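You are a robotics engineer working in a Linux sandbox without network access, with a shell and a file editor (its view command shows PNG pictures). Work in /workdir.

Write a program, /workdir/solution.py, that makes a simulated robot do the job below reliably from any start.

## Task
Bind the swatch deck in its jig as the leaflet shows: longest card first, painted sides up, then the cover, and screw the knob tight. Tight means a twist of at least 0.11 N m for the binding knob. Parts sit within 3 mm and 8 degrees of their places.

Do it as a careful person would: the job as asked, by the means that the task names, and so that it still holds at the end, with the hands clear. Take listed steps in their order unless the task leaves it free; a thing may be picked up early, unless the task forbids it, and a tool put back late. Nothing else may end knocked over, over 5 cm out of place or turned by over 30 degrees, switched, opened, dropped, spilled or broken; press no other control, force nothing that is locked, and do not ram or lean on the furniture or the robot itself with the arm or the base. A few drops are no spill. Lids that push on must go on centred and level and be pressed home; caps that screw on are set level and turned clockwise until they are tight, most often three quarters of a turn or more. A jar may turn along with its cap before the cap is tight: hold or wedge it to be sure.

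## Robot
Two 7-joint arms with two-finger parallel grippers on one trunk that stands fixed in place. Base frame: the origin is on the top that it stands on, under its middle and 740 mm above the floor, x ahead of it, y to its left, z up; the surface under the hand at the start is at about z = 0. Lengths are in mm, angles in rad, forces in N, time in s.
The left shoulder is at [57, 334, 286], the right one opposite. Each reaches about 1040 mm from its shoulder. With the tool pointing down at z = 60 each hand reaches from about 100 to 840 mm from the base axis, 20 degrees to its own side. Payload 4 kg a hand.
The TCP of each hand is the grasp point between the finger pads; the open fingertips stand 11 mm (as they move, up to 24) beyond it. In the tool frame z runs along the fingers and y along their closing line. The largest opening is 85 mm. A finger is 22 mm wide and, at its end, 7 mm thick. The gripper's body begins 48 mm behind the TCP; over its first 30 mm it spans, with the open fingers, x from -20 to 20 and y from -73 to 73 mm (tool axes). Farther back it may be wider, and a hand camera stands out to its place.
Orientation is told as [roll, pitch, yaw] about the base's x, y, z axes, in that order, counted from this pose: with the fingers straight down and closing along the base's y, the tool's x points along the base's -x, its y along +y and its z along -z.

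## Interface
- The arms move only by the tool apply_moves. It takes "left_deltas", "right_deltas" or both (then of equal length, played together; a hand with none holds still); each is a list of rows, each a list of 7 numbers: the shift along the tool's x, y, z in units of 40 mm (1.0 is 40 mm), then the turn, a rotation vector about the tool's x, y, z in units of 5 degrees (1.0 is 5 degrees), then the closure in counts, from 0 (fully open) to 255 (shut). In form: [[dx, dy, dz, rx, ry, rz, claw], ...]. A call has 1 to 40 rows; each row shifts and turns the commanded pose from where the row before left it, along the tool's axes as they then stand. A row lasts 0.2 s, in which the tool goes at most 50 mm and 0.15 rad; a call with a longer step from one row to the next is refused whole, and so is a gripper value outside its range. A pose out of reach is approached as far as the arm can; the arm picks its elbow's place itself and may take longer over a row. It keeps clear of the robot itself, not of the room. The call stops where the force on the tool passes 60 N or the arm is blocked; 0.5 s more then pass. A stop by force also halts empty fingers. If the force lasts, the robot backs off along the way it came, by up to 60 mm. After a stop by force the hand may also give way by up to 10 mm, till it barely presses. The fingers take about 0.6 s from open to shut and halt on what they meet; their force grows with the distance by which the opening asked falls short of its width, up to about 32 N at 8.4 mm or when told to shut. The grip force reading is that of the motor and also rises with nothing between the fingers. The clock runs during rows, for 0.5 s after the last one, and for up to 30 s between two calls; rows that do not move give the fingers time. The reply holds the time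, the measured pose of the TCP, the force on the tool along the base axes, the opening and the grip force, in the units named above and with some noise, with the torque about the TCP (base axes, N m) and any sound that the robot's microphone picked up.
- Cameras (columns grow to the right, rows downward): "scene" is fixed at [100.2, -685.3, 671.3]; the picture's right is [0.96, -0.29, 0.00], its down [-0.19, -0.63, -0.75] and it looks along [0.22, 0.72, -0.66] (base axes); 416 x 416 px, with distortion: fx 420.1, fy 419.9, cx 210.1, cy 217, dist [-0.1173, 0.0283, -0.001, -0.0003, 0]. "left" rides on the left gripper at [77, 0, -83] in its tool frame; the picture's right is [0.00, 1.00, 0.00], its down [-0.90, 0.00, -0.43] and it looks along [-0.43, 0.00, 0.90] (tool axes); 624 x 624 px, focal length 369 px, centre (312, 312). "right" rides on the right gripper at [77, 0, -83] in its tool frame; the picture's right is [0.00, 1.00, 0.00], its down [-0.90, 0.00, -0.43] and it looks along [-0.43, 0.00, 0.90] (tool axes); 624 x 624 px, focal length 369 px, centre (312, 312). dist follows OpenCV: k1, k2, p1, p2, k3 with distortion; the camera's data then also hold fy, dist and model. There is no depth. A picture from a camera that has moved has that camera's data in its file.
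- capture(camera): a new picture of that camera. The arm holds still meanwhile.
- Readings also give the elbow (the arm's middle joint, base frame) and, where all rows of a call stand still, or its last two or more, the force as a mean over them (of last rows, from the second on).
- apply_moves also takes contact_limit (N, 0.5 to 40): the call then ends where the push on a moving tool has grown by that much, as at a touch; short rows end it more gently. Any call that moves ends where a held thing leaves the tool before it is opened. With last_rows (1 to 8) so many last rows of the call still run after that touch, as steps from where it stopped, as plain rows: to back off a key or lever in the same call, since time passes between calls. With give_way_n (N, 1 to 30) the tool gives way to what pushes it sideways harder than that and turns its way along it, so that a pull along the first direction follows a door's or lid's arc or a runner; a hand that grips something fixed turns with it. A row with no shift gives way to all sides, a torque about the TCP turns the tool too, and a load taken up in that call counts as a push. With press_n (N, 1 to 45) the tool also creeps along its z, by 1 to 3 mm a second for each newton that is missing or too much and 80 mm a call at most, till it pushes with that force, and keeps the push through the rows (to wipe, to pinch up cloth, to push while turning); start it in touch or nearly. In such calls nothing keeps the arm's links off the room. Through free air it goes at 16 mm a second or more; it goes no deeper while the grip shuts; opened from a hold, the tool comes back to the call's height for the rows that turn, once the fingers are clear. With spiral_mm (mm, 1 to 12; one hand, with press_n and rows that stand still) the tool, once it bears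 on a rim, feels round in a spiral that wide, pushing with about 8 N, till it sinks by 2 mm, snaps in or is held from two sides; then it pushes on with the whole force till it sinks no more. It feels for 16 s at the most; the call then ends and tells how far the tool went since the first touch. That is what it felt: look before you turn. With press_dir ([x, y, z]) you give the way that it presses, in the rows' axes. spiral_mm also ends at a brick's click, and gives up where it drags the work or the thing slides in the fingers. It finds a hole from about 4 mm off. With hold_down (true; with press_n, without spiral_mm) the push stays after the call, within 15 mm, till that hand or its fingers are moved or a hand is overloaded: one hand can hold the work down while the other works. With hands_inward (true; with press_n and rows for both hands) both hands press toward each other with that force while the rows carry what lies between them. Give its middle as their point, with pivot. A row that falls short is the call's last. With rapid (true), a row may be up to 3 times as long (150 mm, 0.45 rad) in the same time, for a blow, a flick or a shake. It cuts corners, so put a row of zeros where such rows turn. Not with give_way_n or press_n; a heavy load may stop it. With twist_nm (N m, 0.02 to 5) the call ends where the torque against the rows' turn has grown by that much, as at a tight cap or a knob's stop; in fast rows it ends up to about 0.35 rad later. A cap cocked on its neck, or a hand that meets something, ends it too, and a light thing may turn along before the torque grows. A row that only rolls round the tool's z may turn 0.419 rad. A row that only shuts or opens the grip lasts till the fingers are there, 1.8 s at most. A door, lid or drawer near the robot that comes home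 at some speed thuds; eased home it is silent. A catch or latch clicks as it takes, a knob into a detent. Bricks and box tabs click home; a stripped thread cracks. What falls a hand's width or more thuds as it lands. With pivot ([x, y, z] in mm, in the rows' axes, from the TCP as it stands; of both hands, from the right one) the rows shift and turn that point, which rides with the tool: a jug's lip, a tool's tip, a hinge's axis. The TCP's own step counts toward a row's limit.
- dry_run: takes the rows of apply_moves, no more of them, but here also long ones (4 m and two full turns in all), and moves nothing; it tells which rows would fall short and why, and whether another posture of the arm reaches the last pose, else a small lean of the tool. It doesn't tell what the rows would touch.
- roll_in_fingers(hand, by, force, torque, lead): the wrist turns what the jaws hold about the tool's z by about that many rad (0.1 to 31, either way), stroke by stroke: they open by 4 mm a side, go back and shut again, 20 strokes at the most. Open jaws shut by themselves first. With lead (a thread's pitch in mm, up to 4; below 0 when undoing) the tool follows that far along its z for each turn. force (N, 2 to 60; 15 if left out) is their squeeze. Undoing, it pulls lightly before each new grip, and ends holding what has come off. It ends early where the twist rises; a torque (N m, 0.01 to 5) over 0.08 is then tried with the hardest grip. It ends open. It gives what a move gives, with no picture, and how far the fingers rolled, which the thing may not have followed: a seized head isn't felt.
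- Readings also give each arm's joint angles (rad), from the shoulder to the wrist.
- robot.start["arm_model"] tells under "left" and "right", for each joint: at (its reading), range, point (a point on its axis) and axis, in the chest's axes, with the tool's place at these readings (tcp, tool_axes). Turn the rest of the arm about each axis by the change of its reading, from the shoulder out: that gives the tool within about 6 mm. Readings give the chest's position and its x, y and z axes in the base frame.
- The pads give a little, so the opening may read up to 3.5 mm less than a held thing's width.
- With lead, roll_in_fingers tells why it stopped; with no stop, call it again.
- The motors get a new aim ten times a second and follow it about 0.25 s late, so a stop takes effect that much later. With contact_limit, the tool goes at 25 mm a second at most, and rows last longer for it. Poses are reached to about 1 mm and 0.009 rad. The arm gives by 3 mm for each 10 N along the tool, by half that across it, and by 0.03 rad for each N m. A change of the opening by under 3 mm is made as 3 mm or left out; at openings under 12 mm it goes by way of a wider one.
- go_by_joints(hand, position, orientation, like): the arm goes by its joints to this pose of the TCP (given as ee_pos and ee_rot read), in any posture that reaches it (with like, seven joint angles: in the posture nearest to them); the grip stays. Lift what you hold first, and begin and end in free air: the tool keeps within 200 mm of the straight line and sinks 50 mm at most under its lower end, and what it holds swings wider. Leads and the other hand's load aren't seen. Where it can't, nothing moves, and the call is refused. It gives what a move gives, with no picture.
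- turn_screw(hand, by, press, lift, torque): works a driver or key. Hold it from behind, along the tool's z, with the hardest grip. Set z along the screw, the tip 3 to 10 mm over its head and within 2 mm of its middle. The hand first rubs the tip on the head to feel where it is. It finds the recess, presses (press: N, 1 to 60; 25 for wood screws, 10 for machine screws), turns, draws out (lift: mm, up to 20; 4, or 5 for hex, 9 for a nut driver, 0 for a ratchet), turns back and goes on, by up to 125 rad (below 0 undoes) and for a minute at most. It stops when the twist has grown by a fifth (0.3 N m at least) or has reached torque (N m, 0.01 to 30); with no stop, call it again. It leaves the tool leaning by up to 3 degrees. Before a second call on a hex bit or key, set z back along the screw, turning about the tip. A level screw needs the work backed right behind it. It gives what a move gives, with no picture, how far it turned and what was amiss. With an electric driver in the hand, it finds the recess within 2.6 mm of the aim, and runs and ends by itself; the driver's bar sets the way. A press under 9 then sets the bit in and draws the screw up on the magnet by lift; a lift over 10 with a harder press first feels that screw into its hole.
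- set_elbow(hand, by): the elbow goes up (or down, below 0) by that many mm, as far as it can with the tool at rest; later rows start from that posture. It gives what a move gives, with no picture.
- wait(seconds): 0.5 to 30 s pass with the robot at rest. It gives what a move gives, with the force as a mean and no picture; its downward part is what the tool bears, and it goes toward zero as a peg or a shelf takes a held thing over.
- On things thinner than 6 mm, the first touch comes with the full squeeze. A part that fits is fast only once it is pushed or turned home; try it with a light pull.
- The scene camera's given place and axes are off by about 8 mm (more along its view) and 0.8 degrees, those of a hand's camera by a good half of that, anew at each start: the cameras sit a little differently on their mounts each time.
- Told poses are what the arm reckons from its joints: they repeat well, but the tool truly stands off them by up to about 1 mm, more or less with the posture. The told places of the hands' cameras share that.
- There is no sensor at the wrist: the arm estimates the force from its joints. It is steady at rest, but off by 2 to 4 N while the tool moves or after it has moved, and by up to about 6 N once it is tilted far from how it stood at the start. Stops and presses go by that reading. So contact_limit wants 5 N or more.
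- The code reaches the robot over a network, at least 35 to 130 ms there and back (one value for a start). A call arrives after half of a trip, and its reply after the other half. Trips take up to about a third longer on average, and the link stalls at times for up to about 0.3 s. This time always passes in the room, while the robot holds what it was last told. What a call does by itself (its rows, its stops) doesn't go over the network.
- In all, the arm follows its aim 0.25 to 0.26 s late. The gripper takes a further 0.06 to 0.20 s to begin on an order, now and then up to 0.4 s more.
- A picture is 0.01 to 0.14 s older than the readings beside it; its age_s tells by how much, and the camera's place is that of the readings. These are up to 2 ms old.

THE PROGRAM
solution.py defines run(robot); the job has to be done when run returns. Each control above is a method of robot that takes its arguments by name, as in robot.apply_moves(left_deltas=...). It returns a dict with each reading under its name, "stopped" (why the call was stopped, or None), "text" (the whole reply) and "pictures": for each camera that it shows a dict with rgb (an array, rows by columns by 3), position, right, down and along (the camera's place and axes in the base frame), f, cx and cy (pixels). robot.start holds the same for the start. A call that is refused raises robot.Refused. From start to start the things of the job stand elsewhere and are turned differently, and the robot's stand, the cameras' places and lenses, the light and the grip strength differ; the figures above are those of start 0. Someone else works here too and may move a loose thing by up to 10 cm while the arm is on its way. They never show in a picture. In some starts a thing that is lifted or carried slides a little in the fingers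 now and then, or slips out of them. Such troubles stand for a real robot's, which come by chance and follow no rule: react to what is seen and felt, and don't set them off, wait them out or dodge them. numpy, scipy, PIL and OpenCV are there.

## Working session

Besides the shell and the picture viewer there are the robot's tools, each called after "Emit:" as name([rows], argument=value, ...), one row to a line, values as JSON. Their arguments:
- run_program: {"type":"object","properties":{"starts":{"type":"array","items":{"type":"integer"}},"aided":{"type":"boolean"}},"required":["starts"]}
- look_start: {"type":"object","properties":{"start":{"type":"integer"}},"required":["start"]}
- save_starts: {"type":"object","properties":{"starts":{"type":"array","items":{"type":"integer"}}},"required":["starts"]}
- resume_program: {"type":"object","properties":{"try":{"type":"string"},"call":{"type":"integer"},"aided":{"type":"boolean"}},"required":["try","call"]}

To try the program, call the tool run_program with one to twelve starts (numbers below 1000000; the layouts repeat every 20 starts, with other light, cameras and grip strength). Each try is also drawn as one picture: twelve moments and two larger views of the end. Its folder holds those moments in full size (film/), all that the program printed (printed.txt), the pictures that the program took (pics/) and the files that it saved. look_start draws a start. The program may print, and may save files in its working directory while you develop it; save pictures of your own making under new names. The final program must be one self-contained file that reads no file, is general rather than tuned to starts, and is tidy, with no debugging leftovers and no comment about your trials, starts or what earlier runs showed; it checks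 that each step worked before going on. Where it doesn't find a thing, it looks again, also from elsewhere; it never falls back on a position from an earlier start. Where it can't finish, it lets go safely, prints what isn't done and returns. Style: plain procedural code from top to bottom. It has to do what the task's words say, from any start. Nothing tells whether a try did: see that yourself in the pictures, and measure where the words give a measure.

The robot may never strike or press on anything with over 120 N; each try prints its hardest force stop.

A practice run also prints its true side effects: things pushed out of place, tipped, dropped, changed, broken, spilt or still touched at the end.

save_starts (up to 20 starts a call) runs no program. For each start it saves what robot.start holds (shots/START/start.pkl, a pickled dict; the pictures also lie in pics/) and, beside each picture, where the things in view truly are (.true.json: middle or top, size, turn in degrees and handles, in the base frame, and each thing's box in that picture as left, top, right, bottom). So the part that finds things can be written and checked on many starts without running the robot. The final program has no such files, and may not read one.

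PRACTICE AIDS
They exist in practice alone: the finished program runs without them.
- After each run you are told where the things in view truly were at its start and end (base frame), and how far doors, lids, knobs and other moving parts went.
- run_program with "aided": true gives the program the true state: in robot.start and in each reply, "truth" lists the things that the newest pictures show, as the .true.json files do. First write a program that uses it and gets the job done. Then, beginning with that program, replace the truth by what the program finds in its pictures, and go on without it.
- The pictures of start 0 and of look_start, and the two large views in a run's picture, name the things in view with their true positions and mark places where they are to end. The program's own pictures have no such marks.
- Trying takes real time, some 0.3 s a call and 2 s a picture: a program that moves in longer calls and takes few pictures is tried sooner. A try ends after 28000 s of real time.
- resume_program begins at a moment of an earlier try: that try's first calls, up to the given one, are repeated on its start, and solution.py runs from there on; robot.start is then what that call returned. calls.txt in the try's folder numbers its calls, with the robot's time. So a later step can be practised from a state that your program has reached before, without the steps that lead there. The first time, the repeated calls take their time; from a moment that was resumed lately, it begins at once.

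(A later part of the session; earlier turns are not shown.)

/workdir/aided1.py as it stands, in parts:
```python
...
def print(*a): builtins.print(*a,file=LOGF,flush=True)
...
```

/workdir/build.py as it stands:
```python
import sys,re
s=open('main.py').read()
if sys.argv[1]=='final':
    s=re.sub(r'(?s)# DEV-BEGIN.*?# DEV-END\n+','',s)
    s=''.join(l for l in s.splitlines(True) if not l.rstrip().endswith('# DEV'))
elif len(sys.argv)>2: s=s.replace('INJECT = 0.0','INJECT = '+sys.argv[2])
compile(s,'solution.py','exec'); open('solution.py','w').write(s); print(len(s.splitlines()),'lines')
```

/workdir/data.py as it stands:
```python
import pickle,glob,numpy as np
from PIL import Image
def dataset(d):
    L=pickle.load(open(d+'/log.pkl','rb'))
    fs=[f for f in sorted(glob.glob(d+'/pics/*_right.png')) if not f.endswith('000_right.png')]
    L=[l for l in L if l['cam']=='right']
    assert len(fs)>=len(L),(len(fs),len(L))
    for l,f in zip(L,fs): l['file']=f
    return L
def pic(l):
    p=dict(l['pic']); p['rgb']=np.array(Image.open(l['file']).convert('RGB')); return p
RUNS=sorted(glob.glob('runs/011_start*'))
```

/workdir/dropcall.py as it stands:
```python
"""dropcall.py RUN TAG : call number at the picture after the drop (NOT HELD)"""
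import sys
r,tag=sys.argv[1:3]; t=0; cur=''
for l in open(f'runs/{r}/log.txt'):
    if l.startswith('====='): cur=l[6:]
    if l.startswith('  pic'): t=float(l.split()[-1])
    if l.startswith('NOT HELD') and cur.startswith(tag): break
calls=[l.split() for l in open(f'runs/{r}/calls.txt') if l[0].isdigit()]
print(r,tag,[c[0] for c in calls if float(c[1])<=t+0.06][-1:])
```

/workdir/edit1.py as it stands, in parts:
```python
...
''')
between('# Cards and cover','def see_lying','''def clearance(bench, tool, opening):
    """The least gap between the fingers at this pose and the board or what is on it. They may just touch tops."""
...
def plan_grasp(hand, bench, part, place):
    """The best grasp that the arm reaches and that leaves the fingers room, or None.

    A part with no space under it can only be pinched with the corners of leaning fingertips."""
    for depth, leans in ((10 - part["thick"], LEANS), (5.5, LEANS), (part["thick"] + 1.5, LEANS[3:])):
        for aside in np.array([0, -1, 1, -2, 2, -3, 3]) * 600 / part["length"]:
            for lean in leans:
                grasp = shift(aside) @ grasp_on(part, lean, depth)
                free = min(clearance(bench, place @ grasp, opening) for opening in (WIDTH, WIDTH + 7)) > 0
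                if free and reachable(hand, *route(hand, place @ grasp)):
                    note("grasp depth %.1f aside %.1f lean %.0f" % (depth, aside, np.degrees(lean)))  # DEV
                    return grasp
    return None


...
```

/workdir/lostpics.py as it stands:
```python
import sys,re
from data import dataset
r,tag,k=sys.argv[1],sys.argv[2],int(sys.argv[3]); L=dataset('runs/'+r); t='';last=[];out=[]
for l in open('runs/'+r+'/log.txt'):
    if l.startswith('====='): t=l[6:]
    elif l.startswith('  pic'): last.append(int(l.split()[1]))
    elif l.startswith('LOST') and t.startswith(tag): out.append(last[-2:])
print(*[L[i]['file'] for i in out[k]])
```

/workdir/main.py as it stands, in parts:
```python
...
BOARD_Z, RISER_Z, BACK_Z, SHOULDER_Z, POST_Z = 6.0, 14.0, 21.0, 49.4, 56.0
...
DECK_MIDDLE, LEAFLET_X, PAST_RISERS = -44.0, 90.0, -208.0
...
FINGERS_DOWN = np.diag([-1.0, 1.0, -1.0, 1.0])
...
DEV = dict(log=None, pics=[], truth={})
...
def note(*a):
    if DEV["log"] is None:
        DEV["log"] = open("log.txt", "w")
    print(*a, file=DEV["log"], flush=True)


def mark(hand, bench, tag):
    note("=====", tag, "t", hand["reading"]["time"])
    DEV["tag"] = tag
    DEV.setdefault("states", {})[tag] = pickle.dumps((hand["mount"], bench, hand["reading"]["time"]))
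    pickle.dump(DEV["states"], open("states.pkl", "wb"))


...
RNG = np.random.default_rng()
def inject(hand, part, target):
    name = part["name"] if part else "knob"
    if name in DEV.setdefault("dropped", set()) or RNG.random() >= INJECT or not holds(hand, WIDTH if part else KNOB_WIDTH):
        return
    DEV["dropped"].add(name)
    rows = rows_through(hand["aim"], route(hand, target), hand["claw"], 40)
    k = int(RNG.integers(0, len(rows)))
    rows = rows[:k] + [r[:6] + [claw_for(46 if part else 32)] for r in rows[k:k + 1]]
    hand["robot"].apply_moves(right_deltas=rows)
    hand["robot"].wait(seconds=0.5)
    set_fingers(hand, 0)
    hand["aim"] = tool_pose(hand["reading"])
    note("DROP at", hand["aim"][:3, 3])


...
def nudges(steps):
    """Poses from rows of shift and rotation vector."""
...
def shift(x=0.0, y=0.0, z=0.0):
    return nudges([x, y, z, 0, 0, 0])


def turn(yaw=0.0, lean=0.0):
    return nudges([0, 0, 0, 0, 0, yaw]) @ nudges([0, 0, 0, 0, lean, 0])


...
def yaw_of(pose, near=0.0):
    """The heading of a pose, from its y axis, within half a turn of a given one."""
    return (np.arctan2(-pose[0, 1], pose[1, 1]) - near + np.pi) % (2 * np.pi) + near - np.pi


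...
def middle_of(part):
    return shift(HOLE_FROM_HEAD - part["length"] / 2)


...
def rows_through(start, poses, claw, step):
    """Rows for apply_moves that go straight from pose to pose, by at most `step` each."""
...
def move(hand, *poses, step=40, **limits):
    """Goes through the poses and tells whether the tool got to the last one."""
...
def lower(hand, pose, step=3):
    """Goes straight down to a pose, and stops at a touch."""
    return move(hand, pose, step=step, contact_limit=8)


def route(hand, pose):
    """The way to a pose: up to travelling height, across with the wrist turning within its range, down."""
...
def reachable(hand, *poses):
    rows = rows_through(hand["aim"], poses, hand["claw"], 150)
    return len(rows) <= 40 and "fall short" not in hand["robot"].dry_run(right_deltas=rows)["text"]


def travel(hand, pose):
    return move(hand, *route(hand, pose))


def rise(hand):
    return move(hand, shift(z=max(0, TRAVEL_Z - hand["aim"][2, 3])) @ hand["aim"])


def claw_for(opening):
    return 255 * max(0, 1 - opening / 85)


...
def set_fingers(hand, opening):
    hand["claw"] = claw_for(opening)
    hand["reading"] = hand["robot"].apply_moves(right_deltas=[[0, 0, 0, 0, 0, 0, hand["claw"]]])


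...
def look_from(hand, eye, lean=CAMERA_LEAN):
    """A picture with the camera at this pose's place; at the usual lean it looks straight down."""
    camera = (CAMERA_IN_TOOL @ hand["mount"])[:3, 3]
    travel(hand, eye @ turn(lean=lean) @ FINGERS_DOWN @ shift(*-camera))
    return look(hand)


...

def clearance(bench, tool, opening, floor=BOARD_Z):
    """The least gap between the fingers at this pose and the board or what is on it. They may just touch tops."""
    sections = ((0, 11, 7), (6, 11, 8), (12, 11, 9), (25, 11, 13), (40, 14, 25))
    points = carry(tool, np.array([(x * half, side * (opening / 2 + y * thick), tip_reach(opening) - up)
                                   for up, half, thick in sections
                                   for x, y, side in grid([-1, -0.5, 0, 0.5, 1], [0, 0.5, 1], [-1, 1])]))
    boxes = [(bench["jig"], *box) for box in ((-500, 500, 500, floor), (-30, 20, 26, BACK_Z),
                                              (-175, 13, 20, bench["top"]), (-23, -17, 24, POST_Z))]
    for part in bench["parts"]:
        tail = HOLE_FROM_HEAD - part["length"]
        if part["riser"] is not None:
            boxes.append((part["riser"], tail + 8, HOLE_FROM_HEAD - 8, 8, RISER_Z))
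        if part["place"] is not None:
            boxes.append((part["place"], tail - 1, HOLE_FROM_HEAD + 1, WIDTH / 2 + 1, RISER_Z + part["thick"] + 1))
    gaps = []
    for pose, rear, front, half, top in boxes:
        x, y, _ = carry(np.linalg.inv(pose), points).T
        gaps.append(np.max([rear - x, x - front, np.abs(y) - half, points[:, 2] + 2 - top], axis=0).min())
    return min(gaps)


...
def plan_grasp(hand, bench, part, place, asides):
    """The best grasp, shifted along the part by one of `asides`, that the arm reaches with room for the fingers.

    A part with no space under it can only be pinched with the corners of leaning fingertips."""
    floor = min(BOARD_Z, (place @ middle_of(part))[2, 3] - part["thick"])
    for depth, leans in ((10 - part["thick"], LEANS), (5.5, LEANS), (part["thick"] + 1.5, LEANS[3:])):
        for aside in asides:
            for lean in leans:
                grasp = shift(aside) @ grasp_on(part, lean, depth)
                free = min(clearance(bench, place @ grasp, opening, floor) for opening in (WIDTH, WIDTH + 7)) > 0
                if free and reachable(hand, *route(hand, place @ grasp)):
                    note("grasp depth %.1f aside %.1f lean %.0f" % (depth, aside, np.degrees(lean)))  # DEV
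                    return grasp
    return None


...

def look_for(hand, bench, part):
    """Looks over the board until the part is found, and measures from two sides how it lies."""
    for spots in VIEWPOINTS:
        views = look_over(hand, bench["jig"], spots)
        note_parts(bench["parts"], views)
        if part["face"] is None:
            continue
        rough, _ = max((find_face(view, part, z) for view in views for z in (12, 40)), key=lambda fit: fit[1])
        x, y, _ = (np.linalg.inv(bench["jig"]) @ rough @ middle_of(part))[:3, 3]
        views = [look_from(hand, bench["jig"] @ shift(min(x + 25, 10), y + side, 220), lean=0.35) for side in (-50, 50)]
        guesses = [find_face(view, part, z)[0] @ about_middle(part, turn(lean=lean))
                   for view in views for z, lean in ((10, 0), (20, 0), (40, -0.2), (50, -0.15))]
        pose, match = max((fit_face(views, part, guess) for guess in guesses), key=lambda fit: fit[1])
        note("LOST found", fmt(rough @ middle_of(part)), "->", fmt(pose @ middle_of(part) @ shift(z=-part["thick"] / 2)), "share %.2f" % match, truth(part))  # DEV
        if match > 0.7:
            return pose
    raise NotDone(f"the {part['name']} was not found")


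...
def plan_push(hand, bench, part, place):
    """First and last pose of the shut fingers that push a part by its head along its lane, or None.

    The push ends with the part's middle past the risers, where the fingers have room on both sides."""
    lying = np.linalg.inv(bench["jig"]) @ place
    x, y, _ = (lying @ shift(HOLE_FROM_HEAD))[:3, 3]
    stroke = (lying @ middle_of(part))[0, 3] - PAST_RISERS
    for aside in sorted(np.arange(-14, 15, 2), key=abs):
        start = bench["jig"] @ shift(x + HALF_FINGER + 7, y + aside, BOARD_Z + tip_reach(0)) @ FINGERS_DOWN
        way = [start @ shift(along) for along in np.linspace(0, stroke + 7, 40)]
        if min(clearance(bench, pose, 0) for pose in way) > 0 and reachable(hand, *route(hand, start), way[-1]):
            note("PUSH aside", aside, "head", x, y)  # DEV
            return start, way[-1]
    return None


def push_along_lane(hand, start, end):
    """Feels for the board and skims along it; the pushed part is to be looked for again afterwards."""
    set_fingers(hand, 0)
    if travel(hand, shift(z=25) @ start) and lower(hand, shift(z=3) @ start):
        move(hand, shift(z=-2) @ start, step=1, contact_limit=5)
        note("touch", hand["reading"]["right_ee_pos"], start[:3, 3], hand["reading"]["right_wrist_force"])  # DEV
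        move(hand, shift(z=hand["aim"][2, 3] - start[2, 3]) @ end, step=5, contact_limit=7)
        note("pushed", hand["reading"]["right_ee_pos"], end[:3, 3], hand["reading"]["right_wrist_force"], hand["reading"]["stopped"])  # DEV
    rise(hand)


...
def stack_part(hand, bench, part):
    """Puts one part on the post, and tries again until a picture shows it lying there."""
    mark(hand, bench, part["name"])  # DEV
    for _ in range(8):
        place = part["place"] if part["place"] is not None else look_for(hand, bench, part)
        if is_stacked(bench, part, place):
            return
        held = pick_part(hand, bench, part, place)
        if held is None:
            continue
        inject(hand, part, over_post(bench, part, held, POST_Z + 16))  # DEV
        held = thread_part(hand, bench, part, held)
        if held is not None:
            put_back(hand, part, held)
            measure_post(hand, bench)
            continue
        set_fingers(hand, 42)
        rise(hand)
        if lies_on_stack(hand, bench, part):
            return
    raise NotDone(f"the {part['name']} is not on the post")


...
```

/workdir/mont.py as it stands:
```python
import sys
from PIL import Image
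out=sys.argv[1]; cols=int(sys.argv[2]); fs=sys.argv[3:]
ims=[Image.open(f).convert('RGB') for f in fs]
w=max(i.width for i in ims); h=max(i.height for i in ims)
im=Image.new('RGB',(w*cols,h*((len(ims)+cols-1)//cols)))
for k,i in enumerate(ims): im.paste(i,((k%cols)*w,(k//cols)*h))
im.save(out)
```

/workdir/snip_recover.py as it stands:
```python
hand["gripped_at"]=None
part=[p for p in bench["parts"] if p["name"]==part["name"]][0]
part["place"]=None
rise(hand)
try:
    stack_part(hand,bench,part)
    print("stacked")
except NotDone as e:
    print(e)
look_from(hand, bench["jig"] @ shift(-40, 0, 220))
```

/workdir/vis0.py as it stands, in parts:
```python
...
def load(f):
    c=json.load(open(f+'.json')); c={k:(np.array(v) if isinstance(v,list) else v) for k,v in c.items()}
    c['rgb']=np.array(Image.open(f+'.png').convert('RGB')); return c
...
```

```bash
cd /workdir && python3 - <<'E'
s=open('main.py').read()
s=s.replace('''        move(hand, shift(z=-2) @ start, step=1, contact_limit=5)
''','''        move(hand, shift(z=-3) @ start, step=1, contact_limit=5)
''')
s=s.replace('''        move(hand, shift(z=hand["aim"][2, 3] - start[2, 3]) @ end, step=5, contact_limit=7)
''','''        skim = shift(z=hand["reading"]["right_ee_pos"][2] + 0.4 - start[2, 3])
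        move(hand, shift(z=2) @ skim @ start, skim @ start)
        move(hand, skim @ end, step=5, contact_limit=8)
''')
s=s.replace('''        if match > 0.7:
            return pose
''','''        if match > 0.7:
            return settled(part, pose)
''')
s=s.replace('''def look_for(hand''','''def settled(part, pose):
    """A measured pose, levelled if it is so low that the part can only lie flat on the board."""
    x, y, z = (pose @ middle_of(part))[:3, 3]
    flat = shift(x, y, BOARD_Z + part["thick"]) @ turn(yaw_of(pose)) @ np.linalg.inv(middle_of(part))
    return flat if z < flat[2, 3] + 2 else pose


def look_for(hand''',1)
s=s.replace('def clearance(bench, tool, opening, floor=BOARD_Z):','def clearance(bench, tool, opening):')
s=s.replace('''((-500, 500, 500, floor), (-30''','''((-500, 500, 500, BOARD_Z), (-30''')
s=s.replace('''    floor = min(BOARD_Z, (place @ middle_of(part))[2, 3] - part["thick"])
''','')
s=s.replace('place @ grasp, opening, floor)','place @ grasp, opening)')
open('main.py','w').write(s)
E
grep -n "floor" main.py; python3 rec.py 036 | cut -c1-250; for a in "036_start51 82" "036_start48 146"; do set -- $a; python3 dropcall.py $1 $2; done; python3 - <<'E'
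import pickle
st=pickle.load(open('/workdir/runs/036_start51/states.pkl','rb'))
m,b,t=pickle.loads(st['82 mm card']); print(b.keys(), b['parts'][0].keys(), b['parts'][0]['face'].shape)
E
python3 mktest.py 036_start51 "82 mm card" snip_recover.py
```

```text
##### 036_start48 Not done: the 146 mm card is not on the post. Not fitted: 146 mm card, 138 mm card, 130 mm card, 122 mm card, 
146 m: DROP NOT FOUND(357,112,12.9 r-19 p0 y-1 sh0.95 err 0.5 -0.7 -0.1 tilt20) SHOVE(20.4,18.9 False) FOUND(356,112,12.5 r-18 p0 y-1 sh0.94 err 0.4 -0.9 -0.5 tilt20) SHOVE(20.2,18.1 False) FOUND(356,112,13.0 r-19 p0 y-1 sh0.95 err 0.4 -0.7 -0.0 tilt
##### 036_start49 Not done: the 130 mm card is not on the post. Not fitted: 130 mm card, 122 mm card, 114 mm card, 106 mm card, 
162 m: DROP NOT FOUND(257,-201,14.9 r0 p-0 y-0 sh0.97 err 0.2 -0.8 -0.1 tilt0) G(8,0,0) w36.1 
130 m: DROP NOT FOUND(370,-251,11.5 r-13 p0 y0 sh0.94 err 1.0 -1.0 -0.5 tilt14) SHOVE(22.5,13.1 False) FOUND(370,-251,11.3 r-13 p0 y0 sh0.95 err 1.0 -0.9 -0.7 tilt14) SHOVE(22.6,13.1 False) FOUND(370,-251,11.7 r-13 p-0 y0 sh0.95 err 1.0 -0.8 -0.3 til
##### 036_start50 Not done: the 122 mm card was not found. Not fitted: 122 mm card, 114 mm card, 106 mm card, 98 mm card, 90 mm 
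162 m: DROP NOT FOUND(264,-181,10.8 r-12 p0 y1 sh0.94 err 0.4 0.7 -0.2 tilt13) SHOVE(25.0,12.4 True) FOUND(264,-200,14.4 r0 p0 y-1 sh0.93 err -0.1 1.1 -0.6 tilt0) G(8,0,0) w35.9 
154 m: DROP NOT FOUND(362,-337,14.7 r0 p0 y1 sh0.97 err -0.4 0.8 -0.3 tilt0) G(8,0,0) w35.9 
130 m: DROP NOT FOUND(375,-271,15.1 r1 p-0 y0 sh0.97 err 0.7 1.3 0.1 tilt0) G(8,0,0) w35.9 
122 m: DROP NOT FOUND(379,94,14.7 r-1 p0 y-0 sh0.60 err 68.9 93.8 7.7 tilt180) FOUND(380,93,10.2 r-17 p1 y-0 sh0.51 err 69.8 92.6 3.2 tilt180) FOUND(379,94,14.8 r-1 p1 y-0 sh0.61 err 68.8 93.8 7.8 tilt180) 
##### 036_start51 Not done: the 82 mm card is not on the post. Not fitted: 82 mm card, 74 mm card, cover, knob.
154 m: DROP NOT FOUND(315,-119,43.2 r3 p-12 y-3 sh0.91 err 0.4 1.1 -0.8 tilt13) G(8,0,0) w36 
146 m: DROP NOT FOUND(365,110,15.2 r0 p0 y0 sh0.98 err -0.0 0.8 0.2 tilt0) G(8,0,0) w36 
130 m: DROP NOT FOUND(349,-212,11.4 r13 p0 y1 sh0.93 err 0.8 0.9 -0.6 tilt15) SHOVE(-22.2,12.6 True) MOVE:far along as the tool got FOUND(349,-201,13.7 r22 p0 y0 sh0.91 err 0.7 1.0 -0.3 tilt24) SHOVE(-11.3,22.1 True) MOVE:far along as the tool got FO
98 mm: DROP NOT 
82 mm: DROP NOT FOUND(330,-146,13.2 r21 p0 y-6 sh0.91 err -0.1 0.3 -0.8 tilt21) SHOVE(42.9,20.6 False) FOUND(330,-146,12.4 r21 p1 y-6 sh0.91 err -0.2 0.3 -1.6 tilt21) SHOVE(42.9,20.6 False) FOUND(330,-146,12.7 r20 p1 y-6 sh0.91 err -0.3 0.2 -1.3 tilt
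036_start51 82 ['413']
036_start48 146 ['103']
dict_keys(['jig', 'parts', 'top', 'top_part']) dict_keys(['name', 'length', 'thick', 'tone', 'riser', 'place', 'face']) (170, 36, 3)
call ['398']
```

Emit:
resume_program(try="036_start51", call=413, aided=true)

```text
start 51: the program ran to its end; ended at 889 s after 163 calls; force stops 0; side effects: none; picture: runs/063_start51/film.png
truly, at the start (base frame, mm): umber swatch card middle [354.0, -23.0, 15.0], turned -90.0 degrees; sienna swatch card middle [254.0, -257.0, 15.0], turned -90.0 degrees; sap swatch card middle [362.0, -389.0, 15.0], turned -90.0 degrees; leaf swatch card middle [366.0, 109.0, 15.0], turned -90.0 degrees; viridian swatch card middle [370.0, -191.0, 15.0], turned -90.0 degrees; cerulean swatch card middle [374.0, -323.0, 15.0], turned -90.0 degrees; ultramarine swatch card middle [234.0, 43.0, 15.0], turned -90.0 degrees; violet swatch card middle [382.0, 43.0, 15.0], turned -90.0 degrees; rose swatch card middle [226.0, -323.0, 15.0], turned -90.0 degrees; alizarin swatch card middle [222.0, -191.0, 15.0], turned -90.0 degrees; burnt orange swatch card middle [218.0, 109.0, 15.0], turned -90.0 degrees; gold swatch card middle [214.0, -389.0, 15.0], turned -90.0 degrees; lemon swatch card middle [402.0, -257.0, 15.0], turned -90.0 degrees; deck cover middle [207.0, -23.0, 16.0], turned -90.0 degrees; binding knob middle [429.0, -107.0, 15.0], turned 90.0 degrees; swatch leaflet middle [570.0, -130.0, 133.0], turned -90.0 degrees
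truly, at the end (base frame, mm): umber swatch card middle [303.0, -108.0, 23.0], turned -89.0 degrees; sienna swatch card middle [307.0, -108.0, 25.0], turned -89.0 degrees; sap swatch card middle [310.0, -107.0, 27.0], turned -90.0 degrees; leaf swatch card middle [314.0, -107.0, 29.0], turned -90.0 degrees; viridian swatch card middle [318.0, -107.0, 31.0], turned -90.0 degrees; cerulean swatch card middle [323.0, -107.0, 32.0], turned -90.0 degrees; ultramarine swatch card middle [326.0, -107.0, 34.0], turned -90.0 degrees; violet swatch card middle [330.0, -107.0, 36.0], turned -90.0 degrees; rose swatch card middle [334.0, -106.0, 38.0], turned -90.0 degrees; alizarin swatch card middle [339.0, -107.0, 40.0], turned -91.0 degrees; burnt orange swatch card middle [343.0, -107.0, 42.0], turned -90.0 degrees; gold swatch card middle [347.0, -107.0, 44.0], turned -90.0 degrees; lemon swatch card middle [402.0, -257.0, 15.0], turned -90.0 degrees; deck cover middle [207.0, -23.0, 16.0], turned -90.0 degrees; binding knob middle [429.0, -107.0, 15.0], turned 90.0 degrees; deck back middle [298.0, -107.0, 37.0], turned -90.0 degrees
stacked
```

```bash
cd /workdir && grep -v "pic " runs/063_start51/log.txt | head -42 | cut -c1-200; python3 mktest.py 036_start48 "146 mm card" snip_recover.py
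```

```text
===== 82 mm card t 537.4
LOST found [ 330.69 -145.45   12.  ] rpy [ 0.  0. -5.] -> [ 329.81 -145.77   13.46] rpy [20.81  0.23 -6.19] share 0.91 TRUE [330.0, -146.0, 14.0] yaw -96.0 tilt 21 z [6.0, 21.0]
PUSH aside -6 head -5.212380233969624 -44.61557334139326
   MOVE [ 388.53 -156.57   27.03] rpy [ 0.    0.   -0.07] err [-0.67 -0.13 -2.97] [-0.   -3.   -1.23] [2.8, -0.8, 2.2] stopped in row 7 (right hand): the force on the tool changed by as much as was as
touch [389.2, -156.7, 30.0] [ 388.53 -156.57   30.03] [2.8, -0.8, 2.2]
   MOVE [ 219.51 -156.36   30.4 ] rpy [ 0.    0.   -0.07] err [-117.39    0.6    -1.7 ] [ 2.   -2.    0.77] [2.2, -0.4, 2.0] stopped in row 13 (right hand): the force on the tool changed by as much as
pushed [336.9, -155.9, 32.1] [ 219.51 -156.36   30.03] [2.2, -0.4, 2.0] stopped in row 13 (right hand): the force on the tool changed by as much as was asked; the commanded pose now lies on the row's 
settle 2.1
LOST found [ 305.53 -147.91   12.  ] rpy [  0.   0. -10.] -> [ 303.86 -146.75    7.5 ] rpy [ 3.34  1.05 -7.65] share 0.92 TRUE [304.0, -147.0, 7.0] yaw -98.0 tilt 0 z [6.0, 8.0]
PUSH aside -4 head -31.254344425701582 -46.409318424350005
   MOVE [ 362.49 -156.33   27.03] rpy [ 0.    0.   -0.07] err [-0.61 -0.67 -2.87] [ 2.    2.   -1.23] [-0.5, -0.6, 2.1] stopped in row 6 (right hand): the force on the tool changed by as much as was a
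touch [363.1, -157.0, 29.9] [ 362.49 -156.33   30.03] [-0.5, -0.6, 2.1]
   MOVE [ 219.38 -156.15   30.3 ] rpy [ 0.    0.   -0.07] err [-122.32    0.5    -1.7 ] [ 2.   -3.    0.77] [0.7, -2.7, 0.8] stopped in row 6 (right hand): the force on the tool changed by as much as 
pushed [341.7, -155.8, 32.0] [ 219.38 -156.15   30.03] [0.7, -2.7, 0.8] stopped in row 6 (right hand): the force on the tool changed by as much as was asked; the commanded pose now lies on the row's l
settle 2.2
settle 2.1
LOST found [ 301.48 -149.09   12.  ] rpy [  0.   0. -10.] -> [ 300.32 -146.53    8.01] rpy [ 2.49  0.51 -7.36] share 0.91 TRUE [300.0, -147.0, 7.0] yaw -97.0 tilt 0 z [6.0, 8.0]
PUSH aside -4 head -34.76833228025811 -45.94719236991458
   MOVE [ 358.98 -155.86   27.03] rpy [ 0.    0.   -0.07] err [-0.32  0.26 -3.17] [-5.    3.    0.78] [1.4, -2.6, 2.5] stopped in row 5 (right hand): the force on the tool changed by as much as was as
touch [359.3, -155.6, 30.2] [ 358.98 -155.86   30.03] [1.4, -2.6, 2.5]
   MOVE [ 219.41 -155.69   30.6 ] rpy [ 0.    0.   -0.07] err [-95.49   0.21  -1.5 ] [ 4.   -2.   -1.22] [-0.7, -0.5, 3.5] stopped in row 11 (right hand): the force on the tool changed by as much as w
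pushed [314.9, -155.6, 32.1] [ 219.41 -155.69   30.03] [-0.7, -0.5, 3.5] stopped in row 11 (right hand): the force on the tool changed by as much as was asked; the commanded pose now lies on the row's
LOST found [ 298.78 -148.45   12.  ] rpy [  0.   0. -10.] -> [ 296.94 -146.27    7.41] rpy [ 4.1   1.18 -7.33] share 0.90 TRUE [297.0, -147.0, 7.0] yaw -97.0 tilt 0 z [6.0, 8.0]
PUSH aside -4 head -38.141184789147445 -45.74606216765052
   MOVE [ 355.6  -155.66   27.03] rpy [ 0.    0.   -0.07] err [-0.6  -0.24 -3.17] [-0.   -2.   -1.23] [4.1, -2.2, 1.4] stopped in row 6 (right hand): the force on the tool changed by as much as was as
touch [356.2, -155.9, 30.2] [ 355.6  -155.66   30.03] [4.1, -2.2, 1.4]
   MOVE [ 219.41 -155.49   30.6 ] rpy [ 0.    0.   -0.07] err [-110.89   -0.47   -1.5 ] [ 2.   -2.   -1.23] [1.6, -0.1, 1.5] stopped in row 7 (right hand): the force on the tool changed by as much as 
pushed [330.3, -156.1, 32.1] [ 219.41 -155.49   30.03] [1.6, -0.1, 1.5] stopped in row 7 (right hand): the force on the tool changed by as much as was asked; the commanded pose now lies on the row's l
settle 2.0
LOST found [ 292.08 -148.08   12.  ] rpy [ 0.  0. -5.] -> [ 290.35 -146.99    6.91] rpy [ 0.82  0.93 -4.62] share 0.96 TRUE [290.0, -148.0, 7.0] yaw -94.0 tilt 0 z [6.0, 8.0]
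PUSH aside -6 head -44.516448714655084 -44.42862208177703
   MOVE [ 349.23 -156.33   27.03] rpy [ 0.    0.   -0.07] err [-0.07  0.43 -3.07] [-2.    3.    0.77] [0.2, -0.4, 1.8] stopped in row 6 (right hand): the force on the tool changed by as much as was as
touch [349.3, -155.9, 30.1] [ 349.23 -156.33   30.03] [0.2, -0.4, 1.8]
   MOVE [ 219.62 -156.17   30.5 ] rpy [ 0.    0.   -0.07] err [-74.48   0.26  -1.4 ] [5.   0.   0.77] [0.5, -1.1, 2.1] stopped in row 13 (right hand): the force on the tool changed by as much as was a
pushed [294.1, -156.0, 31.9] [ 219.62 -156.17   30.03] [0.5, -1.1, 2.1] stopped in row 13 (right hand): the force on the tool changed by as much as was asked; the commanded pose now lies on the row's 
settle 2.1
settle 2.2
LOST found [ 244.46 -145.75   12.  ] rpy [ 0.  0. -5.] -> [ 243.43 -144.14    8.01] rpy [ 5.31  0.95 -5.31] share 0.83 TRUE [243.0, -144.0, 7.0] yaw -95.0 tilt 0 z [6.0, 8.0]
PUSH aside 0 head -91.49450863978002 -42.272044697080105
   MOVE [ 302.26 -148.12   27.03] rpy [ 0.    0.   -0.07] err [-1.34 -0.28 -2.87] [ 0.   -2.    1.77] [2.9, -1.0, 1.9] stopped in row 5 (right hand): the force on the tool changed by as much as was as
touch [303.6, -148.4, 29.9] [ 302.26 -148.12   30.03] [2.9, -1.0, 1.9]
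pushed [218.2, -147.9, 30.1] [ 219.58 -148.02   30.03] [1.7, -1.2, -1.6] None
call ['88']
```

Emit:
resume_program(try="036_start48", call=103, aided=true)

```text
start 48: the program ran to its end; ended at 506 s after 168 calls; force stops 0; side effects: none; picture: runs/064_start48/film.png
truly, at the start (base frame, mm): umber swatch card middle [354.0, 27.0, 15.0], turned -90.0 degrees; sienna swatch card middle [254.0, -207.0, 15.0], turned -90.0 degrees; sap swatch card middle [362.0, -339.0, 15.0], turned -90.0 degrees; leaf swatch card middle [366.0, 159.0, 15.0], turned -90.0 degrees; viridian swatch card middle [370.0, -141.0, 15.0], turned -90.0 degrees; cerulean swatch card middle [374.0, -273.0, 15.0], turned -90.0 degrees; ultramarine swatch card middle [234.0, 93.0, 15.0], turned -90.0 degrees; violet swatch card middle [382.0, 93.0, 15.0], turned -90.0 degrees; rose swatch card middle [226.0, -273.0, 15.0], turned -90.0 degrees; alizarin swatch card middle [222.0, -141.0, 15.0], turned -90.0 degrees; burnt orange swatch card middle [218.0, 159.0, 15.0], turned -90.0 degrees; gold swatch card middle [214.0, -339.0, 15.0], turned -90.0 degrees; lemon swatch card middle [402.0, -207.0, 15.0], turned -90.0 degrees; deck cover middle [207.0, 27.0, 16.0], turned -90.0 degrees; binding knob middle [429.0, -57.0, 15.0], turned 90.0 degrees; swatch leaflet middle [573.0, -82.0, 133.0], turned -91.0 degrees
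truly, at the end (base frame, mm): umber swatch card middle [302.0, -57.0, 23.0], turned -89.0 degrees; sienna swatch card middle [306.0, -57.0, 25.0], turned -90.0 degrees; sap swatch card middle [310.0, -57.0, 27.0], turned -90.0 degrees; leaf swatch card middle [165.0, 131.0, 10.0], turned -90.0 degrees; viridian swatch card middle [370.0, -141.0, 15.0], turned -90.0 degrees; cerulean swatch card middle [374.0, -273.0, 15.0], turned -90.0 degrees; ultramarine swatch card middle [179.0, 103.0, 15.0], turned -93.0 degrees; violet swatch card middle [354.0, 99.0, 15.0], turned -90.0 degrees; rose swatch card middle [226.0, -273.0, 15.0], turned -90.0 degrees; alizarin swatch card middle [222.0, -141.0, 15.0], turned -90.0 degrees; burnt orange swatch card middle [218.0, 162.0, 15.0], turned -92.0 degrees; gold swatch card middle [214.0, -339.0, 15.0], turned -90.0 degrees; lemon swatch card middle [402.0, -207.0, 15.0], turned -90.0 degrees; deck cover middle [207.0, 27.0, 16.0], turned -90.0 degrees; binding knob middle [429.0, -57.0, 15.0], turned 90.0 degrees; deck back middle [298.0, -57.0, 37.0], turned -90.0 degrees
the 146 mm card is not on the post
```

```bash
cd /workdir && grep -v "pic " runs/064_start48/log.txt | head -42 | cut -c1-200
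```

```text
===== 146 mm card t 121.8
LOST found [355.49 114.5   12.  ] rpy [0. 0. 0.] -> [356.51 112.15  12.16] rpy [-17.97   0.24  -0.56] share 0.94 TRUE [356.0, 113.0, 13.0] yaw -90.0 tilt 20 z [6.0, 20.0]
PUSH aside 8 head 54.703704619667064 169.6746446379768
   MOVE [447.49 119.8   27.03] rpy [0.   0.   0.14] err [ 0.39  0.61 -2.47] [ 3.   -0.   -0.57] [-0.4, 0.1, 1.0] stopped in row 6 (right hand): the force on the tool changed by as much as was asked; t
touch [447.1, 120.4, 29.5] [447.49 119.8   30.03] [-0.4, 0.1, 1.0]
pushed [252.0, 118.8, 29.7] [250.78 119.32  30.03] [1.1, 0.0, -0.8] None
LOST found [169.08 129.84  12.  ] rpy [0. 0. 0.] -> [167.65 131.01   9.06] rpy [-4.45 -0.57 -0.79] share 0.85 TRUE [168.0, 132.0, 9.0] yaw -90.0 tilt 5 z [6.0, 12.0]
grasp depth 3.5 aside -12.3 lean 20
settle 2.5
grip 22.6 21.0 short by 2.2
settle 5.8
   MOVE [163.09 133.06  37.26] rpy [-4.74 19.38 -2.4 ] err [ 1.97 -2.96 -4.53] [ 4.3  -5.2   0.49] [-0.2, -6.9, 13.4] None
   MOVE [162.7 130.5  95. ] rpy [-4.98 19.08 -2.41] err [-2.36  2.98  5.08] [-5.  0. -0.] [0.9, -0.4, -0.1] stopped in row 2 (right hand): the held thing left the tool; the commanded pose is now the m
LOST found [166.97 128.63  12.  ] rpy [0. 0. 0.] -> [167.19 128.85   9.6 ] rpy [-8.72  0.12 -0.91] share 0.87 TRUE [167.0, 130.0, 10.0] yaw -91.0 tilt 9 z [6.0, 14.0]
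PUSH aside 0 head -134.58280923256308 186.22348567231757
settle 2.6
touch [258.2, 128.0, 29.6] [258.18 127.88  30.03] [-0.4, -0.4, 4.4]
pushed [250.7, 128.2, 29.7] [250.75 127.87  30.03] [0.3, -0.4, 0.0] None
LOST found [166.47 127.74  12.  ] rpy [0. 0. 0.] -> [166.55 129.1    9.2 ] rpy [-9.03  0.51 -0.77] share 0.87 TRUE [166.0, 130.0, 10.0] yaw -90.0 tilt 9 z [6.0, 14.0]
PUSH aside 0 head -135.21821496203916 186.65917564652185
   MOVE [257.55 128.32  27.03] rpy [0.   0.   0.14] err [-0.85  0.08 -2.47] [ 2.    2.   -2.57] [1.3, -1.0, 1.4] stopped in row 6 (right hand): the force on the tool changed by as much as was asked; t
touch [258.4, 128.4, 29.5] [257.55 128.32  30.03] [1.3, -1.0, 1.4]
pushed [250.3, 128.5, 30.0] [250.75 128.3   30.03] [1.6, 0.8, 0.5] None
LOST found [166.24 129.59  12.  ] rpy [0. 0. 0.] -> [165.41 129.14   9.59] rpy [-8.77 -0.33 -0.83] share 0.87 TRUE [165.0, 130.0, 10.0] yaw -91.0 tilt 9 z [5.0, 14.0]
PUSH aside 0 head -136.3709012442348 186.61704685678512
   MOVE [256.4  128.27  27.03] rpy [0.   0.   0.14] err [-0.01  0.33 -2.67] [ 0.    0.   -6.57] [0.9, -0.5, 1.6] stopped in row 6 (right hand): the force on the tool changed by as much as was asked; t
touch [256.4, 128.6, 29.7] [256.4  128.27  30.03] [0.9, -0.5, 1.6]
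pushed [250.7, 128.3, 30.1] [250.75 128.26  30.03] [0.3, 0.2, -0.3] None
LOST found [165.35 129.29  12.  ] rpy [0. 0. 0.] -> [165.46 129.09   9.32] rpy [-9.23  0.57 -0.79] share 0.87 TRUE [165.0, 130.0, 10.0] yaw -90.0 tilt 9 z [6.0, 14.0]
PUSH aside 0 head -136.30055540749606 186.62983742659932
settle 2.6
touch [256.6, 128.6, 29.6] [256.47 128.29  30.03] [-1.1, 0.3, 4.3]
pushed [250.1, 128.3, 29.9] [250.75 128.27  30.03] [0.8, 0.4, 0.0] None
LOST found [166.72 129.12  12.  ] rpy [0. 0. 0.] -> [165.35 129.36   9.26] rpy [-8.35  0.34 -0.53] share 0.87 TRUE [165.0, 130.0, 10.0] yaw -90.0 tilt 9 z [6.0, 14.0]
PUSH aside 0 head -136.40786576708257 187.21115271933587
   MOVE [256.36 128.87  27.03] rpy [0.   0.   0.14] err [-0.04  0.03 -2.57] [-2.    2.   -0.56] [0.5, -0.3, 1.4] stopped in row 6 (right hand): the force on the tool changed by as much as was asked; t
touch [256.4, 128.9, 29.6] [256.36 128.87  30.03] [0.5, -0.3, 1.4]
pushed [250.9, 128.7, 29.9] [250.76 128.85  30.03] [-0.7, 1.0, 0.7] None
LOST found [166.94 129.51  12.  ] rpy [0. 0. 0.] -> [165.41 129.53   9.34] rpy [-7.75  0.15 -0.22] share 0.86 TRUE [165.0, 131.0, 10.0] yaw -90.0 tilt 9 z [6.0, 13.0]
PUSH aside 0 head -136.34861794805988 187.768878131795
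   MOVE [256.41 129.43  27.03] rpy [0.   0.   0.14] err [-0.39 -0.03 -2.67] [-2.   -0.    0.43] [-0.3, 0.1, 1.5] stopped in row 6 (right hand): the force on the tool changed by as much as was asked; t
touch [256.8, 129.4, 29.7] [256.41 129.43  30.03] [-0.3, 0.1, 1.5]
```

```bash
cd /workdir && head -30 runs/063_start51/calls.txt; grep -n "pic" runs/063_start51/log.txt | head -12; python3 mont.py m.png 2 $(python3 lostpics.py 063_start51 "82 mm" 0) $(python3 lostpics.py 063_start51 "82 mm" 2)
```

```text
1 3.4 s apply_moves
2 6.6 s go_by_joints
3 7.8 s apply_moves
4 8.8 s wait
5 8.9 s capture
6 11.1 s apply_moves
7 12.2 s wait
8 12.2 s capture
9 14.7 s apply_moves
10 15.7 s wait
11 15.8 s capture
12 17.6 s apply_moves
13 18.7 s wait
14 18.7 s capture
15 22.3 s apply_moves
16 23.5 s wait
17 23.6 s capture
18 27.2 s apply_moves
19 28.2 s wait
20 28.3 s capture
21 36.1 s apply_moves
22 37.1 s wait
23 37.2 s capture
24 37.3 s dry_run
25 39.0 s apply_moves
26 40.1 s wait
27 40.1 s capture
28 41.2 s apply_moves
29 42.8 s apply_moves
30 43.9 s apply_moves
2:  pic 0 t 541.2
3:  pic 1 t 544.7
4:  pic 2 t 555.3
5:  pic 3 t 558.0
13:  pic 4 t 591.7
14:  pic 5 t 595.2
15:  pic 6 t 605.7
16:  pic 7 t 608.4
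25:  pic 8 t 640.9
26:  pic 9 t 644.4
27:  pic 10 t 654.9
28:  pic 11 t 657.6
```

View /workdir/m.png

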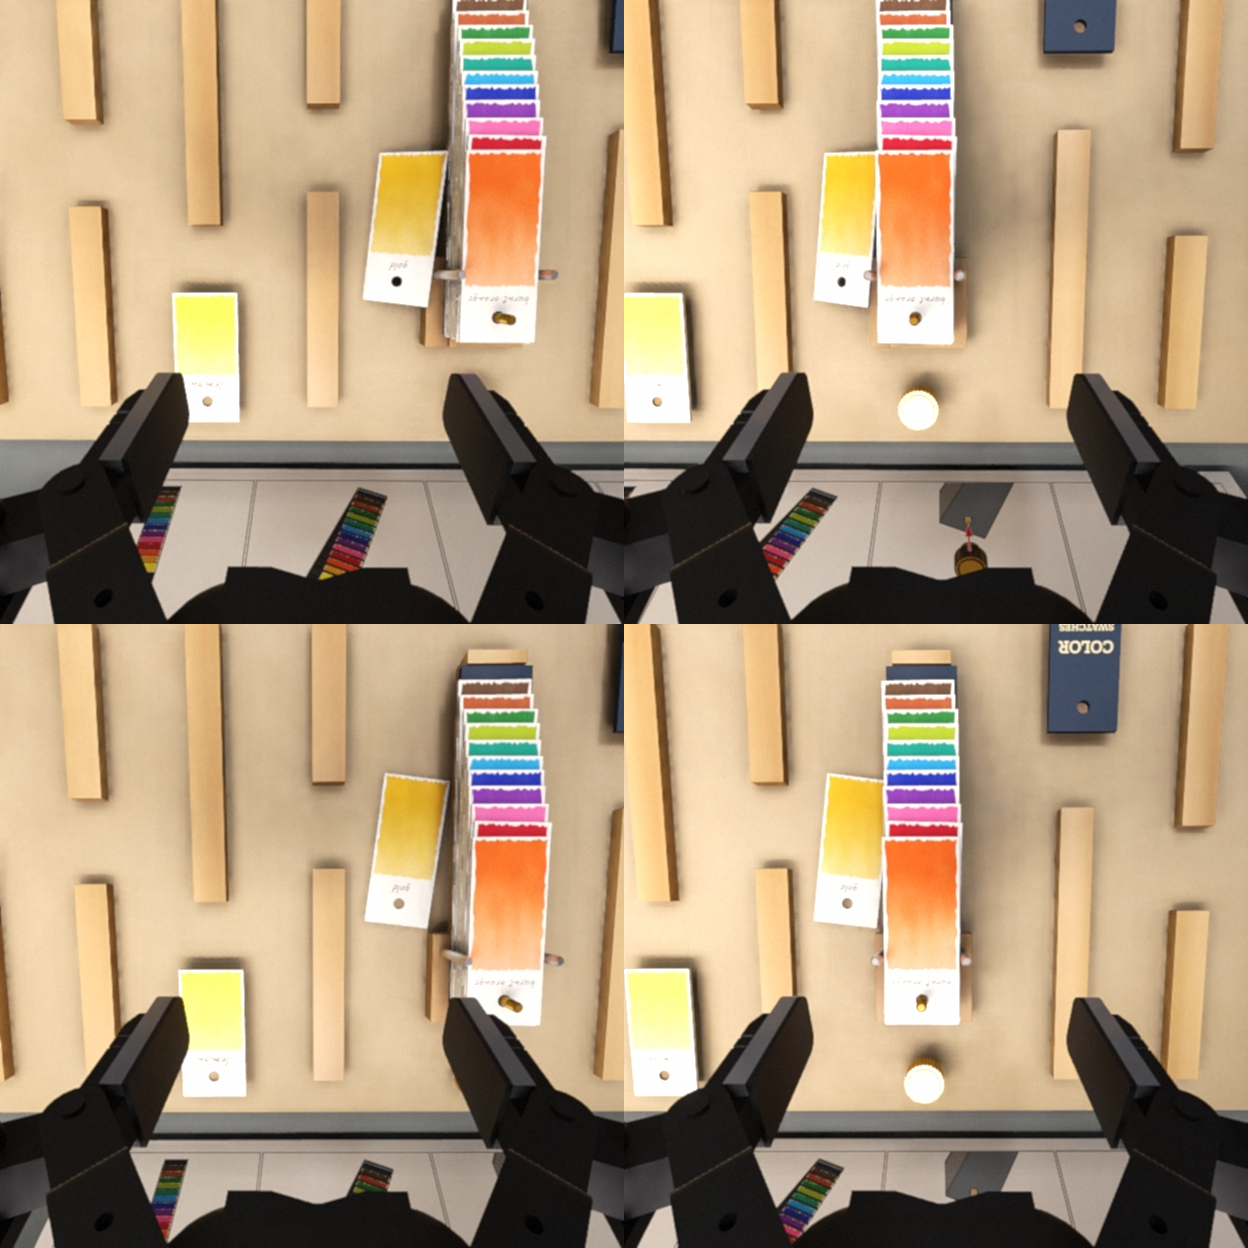

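```bash
cd /workdir && awk '$2>=657.4 && $2<=658' runs/063_start51/calls.txt; cat > snip.py <<'E'
hand["gripped_at"]=None
rise(hand)
def where():
    look_from(hand, bench["jig"] @ shift(-60, -50, 220))
    t=[t for t in DEV["truth"].values() if t["name"].startswith("gold")][0]
    note("TRUTH",t["centre"],t["yaw"]); return shift(*t["centre"][:2])@turn(np.radians(t["yaw"]+90))@shift(41)
ry=lambda a: nudges([0,0,0,0,a,0])
tip=FINGERS_DOWN@shift(z=-24.0)
V=dict(A=shift(z=11*np.sin(.3))@ry(-.3)@tip, a=shift(z=11*np.sin(.12))@ry(-.12)@tip, E=tip)
c=where()
for name,up in (("a",.4),("A",.4),("E",.4),("a",.4),("E",.4)):
    set_fingers(hand,0)
    start=shift(c[0,3]+17,c[1,3]-3,BOARD_Z)@V[name]
    note("VARIANT",name,reachable(hand,*route(hand,start),shift(-140)@start),reachable(hand,*route(hand,start),shift(-80)@start),clearance(bench,start,0))
    if travel(hand, shift(z=25) @ start) and lower(hand, shift(z=3) @ start):
        move(hand, shift(z=-3) @ start, step=1, contact_limit=5)
        skim = shift(z=hand["reading"]["right_ee_pos"][2] + up - start[2, 3])
        move(hand, shift(z=2) @ skim @ start, skim @ start)
        move(hand,shift(-26)@skim@start,step=5,contact_limit=8)
        note("end z %.1f"%(hand["reading"]["right_ee_pos"][2]-start[2,3]),hand["reading"]["right_wrist_force"])
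    rise(hand)
    c=where()
E
python3 mktest.py 036_start51 "82 mm card" snip.py
```

```text
469 657.6 s wait
470 657.6 s capture
call ['398']
```

Emit:
resume_program(try="063_start51", call=470, aided=true)

```text
start 51: the program ran to its end; ended at 733 s after 65 calls; force stops 0; side effects: none; picture: runs/065_start51/film.png
truly, at the start (base frame, mm): umber swatch card middle [354.0, -23.0, 15.0], turned -90.0 degrees; sienna swatch card middle [254.0, -257.0, 15.0], turned -90.0 degrees; sap swatch card middle [362.0, -389.0, 15.0], turned -90.0 degrees; leaf swatch card middle [366.0, 109.0, 15.0], turned -90.0 degrees; viridian swatch card middle [370.0, -191.0, 15.0], turned -90.0 degrees; cerulean swatch card middle [374.0, -323.0, 15.0], turned -90.0 degrees; ultramarine swatch card middle [234.0, 43.0, 15.0], turned -90.0 degrees; violet swatch card middle [382.0, 43.0, 15.0], turned -90.0 degrees; rose swatch card middle [226.0, -323.0, 15.0], turned -90.0 degrees; alizarin swatch card middle [222.0, -191.0, 15.0], turned -90.0 degrees; burnt orange swatch card middle [218.0, 109.0, 15.0], turned -90.0 degrees; gold swatch card middle [214.0, -389.0, 15.0], turned -90.0 degrees; lemon swatch card middle [402.0, -257.0, 15.0], turned -90.0 degrees; deck cover middle [207.0, -23.0, 16.0], turned -90.0 degrees; binding knob middle [429.0, -107.0, 15.0], turned 90.0 degrees; swatch leaflet middle [570.0, -130.0, 133.0], turned -90.0 degrees
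truly, at the end (base frame, mm): umber swatch card middle [303.0, -108.0, 23.0], turned -89.0 degrees; sienna swatch card middle [307.0, -108.0, 25.0], turned -89.0 degrees; sap swatch card middle [310.0, -107.0, 27.0], turned -90.0 degrees; leaf swatch card middle [314.0, -107.0, 29.0], turned -90.0 degrees; viridian swatch card middle [318.0, -107.0, 31.0], turned -90.0 degrees; cerulean swatch card middle [323.0, -107.0, 32.0], turned -90.0 degrees; ultramarine swatch card middle [326.0, -107.0, 34.0], turned -90.0 degrees; violet swatch card middle [330.0, -107.0, 36.0], turned -90.0 degrees; rose swatch card middle [335.0, -106.0, 38.0], turned -90.0 degrees; alizarin swatch card middle [339.0, -106.0, 40.0], turned -91.0 degrees; burnt orange swatch card middle [343.0, -107.0, 42.0], turned -90.0 degrees; gold swatch card middle [195.0, -142.0, 7.0], turned -91.0 degrees; lemon swatch card middle [402.0, -257.0, 15.0], turned -90.0 degrees; deck cover middle [207.0, -23.0, 16.0], turned -90.0 degrees; binding knob middle [429.0, -107.0, 15.0], turned 90.0 degrees; deck back middle [298.0, -107.0, 37.0], turned -90.0 degrees
```

```bash
cd /workdir && grep -v "pic \|MOVE" runs/065_start51/log.txt | head -42 | cut -c1-200
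```

```text
TRUTH [300.0, -147.0, 7.0] -97.0
VARIANT a False True 0.08817289663672057
end z 0.3 [2.6, -1.0, -0.4]
TRUTH [279.0, -145.0, 7.0] -96.0
VARIANT A False False 1.9674912467283718
end z 0.5 [0.9, 0.9, -1.4]
TRUTH [258.0, -144.0, 7.0] -95.0
VARIANT E False True 1.9659714104489154
end z 0.3 [3.7, 0.1, 0.2]
TRUTH [237.0, -143.0, 7.0] -95.0
VARIANT a False False 1.9662161224277561
end z 0.4 [3.1, -0.4, -0.8]
TRUTH [216.0, -142.0, 7.0] -93.0
VARIANT E False True 1.9659714104489154
end z 0.4 [2.3, -1.4, -1.6]
TRUTH [195.0, -142.0, 7.0] -91.0
```

```bash
cd /workdir && python3 - <<'E'
s=open('main.py').read()
s=s.replace('''    stroke = (lying @ middle_of(part))[0, 3] - PAST_RISERS
''','''    stroke = (lying @ middle_of(part))[0, 3] - PAST_RISERS
    if stroke < 5:
        return None
''')
s=s.replace('''    mark(hand, bench, part["name"])  # DEV
    for _ in range(8):''','''    mark(hand, bench, part["name"])  # DEV
    for _ in range(12):''')
s=s.replace('''    k = int(RNG.integers(0, len(rows)))
    rows = rows[:k] + [r[:6] + [claw_for(46 if part else 32)] for r in rows[k:k + 1]]''','''    rows = rows_through(hand["aim"], route(hand, target)[1:], hand["claw"], 40)
    k = int(RNG.integers(0, len(rows)))
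    f = RNG.random()
    rows = rows[:k] + [[v * f for v in rows[k][:6]] + rows[k][6:]] + [r[:6] + [claw_for(46 if part else 32)] for r in (rows[k + 1:k + 3] or [[0] * 7])]''')
s=s.replace('''    if name in DEV.setdefault("dropped", set()) or''','''    if part is None or name in DEV.setdefault("dropped", set()) or''')
open('main.py','w').write(s)
E
cp main.py main_v13.py; python3 build.py dev 0.25; cat rec.py
```

```text
1205 lines
import sys,glob,re
for r in sorted(glob.glob('runs/%s*'%sys.argv[1])):
    print('#####',r[5:],open(r+'/printed.txt').read().strip()[-200:][:110]); on=False; tag=''
    f=lambda s:[float(x) for x in re.findall(r'-?\d+\.?\d*',s)]
    for l in open(r+'/log.txt'):
        l=l.strip()
        if l.startswith('====='):
            if on: print()
            tag=l[6:].split(' t ')[0]; on=False
        elif re.match('DROP|LOST|NOT HELD|MISS|PUT|PRESS|UNDO',l) and not on: on=True; print(tag[:5]+':',end=' ')
        if not on: continue
        if l.startswith('LOST'):
            a=f(l.split('->')[1].split('share')[0]); sh=f(l.split('share')[1])[0]; t=f(l.split('TRUE')[1]) if 'TRUE' in l else [0]*5
            print('FOUND(%.0f,%.0f,%.1f r%.0f p%.0f y%.0f sh%.2f err %.1f %.1f %.1f tilt%d)'%(*a,sh,a[0]-t[0],a[1]-t[1],a[2]-t[2],t[4]),end=' ')
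        elif l.startswith('grasp'): print('G(%s,%s,%s)'%tuple('%g'%x for x in f(l)),end=' ')
        elif l.startswith('grip'): print('w%g'%f(l)[0],end=' ')
        elif l.startswith('SHOVE'): print(l.replace(' across ','(').replace(' tilt ',',')+')',end=' ')
        elif l.startswith('MOVE'): print('stop' if 'touch' in l or 'contact' in l else 'left' if 'left the' in l else 'MOVE:'+l[-25:],end=' ')
        elif re.match('DROP|NOT HELD|MISS|PUT|PRESS|UNDO|roll|seat',l): print(l.split()[0],end=' ')
    print()
```

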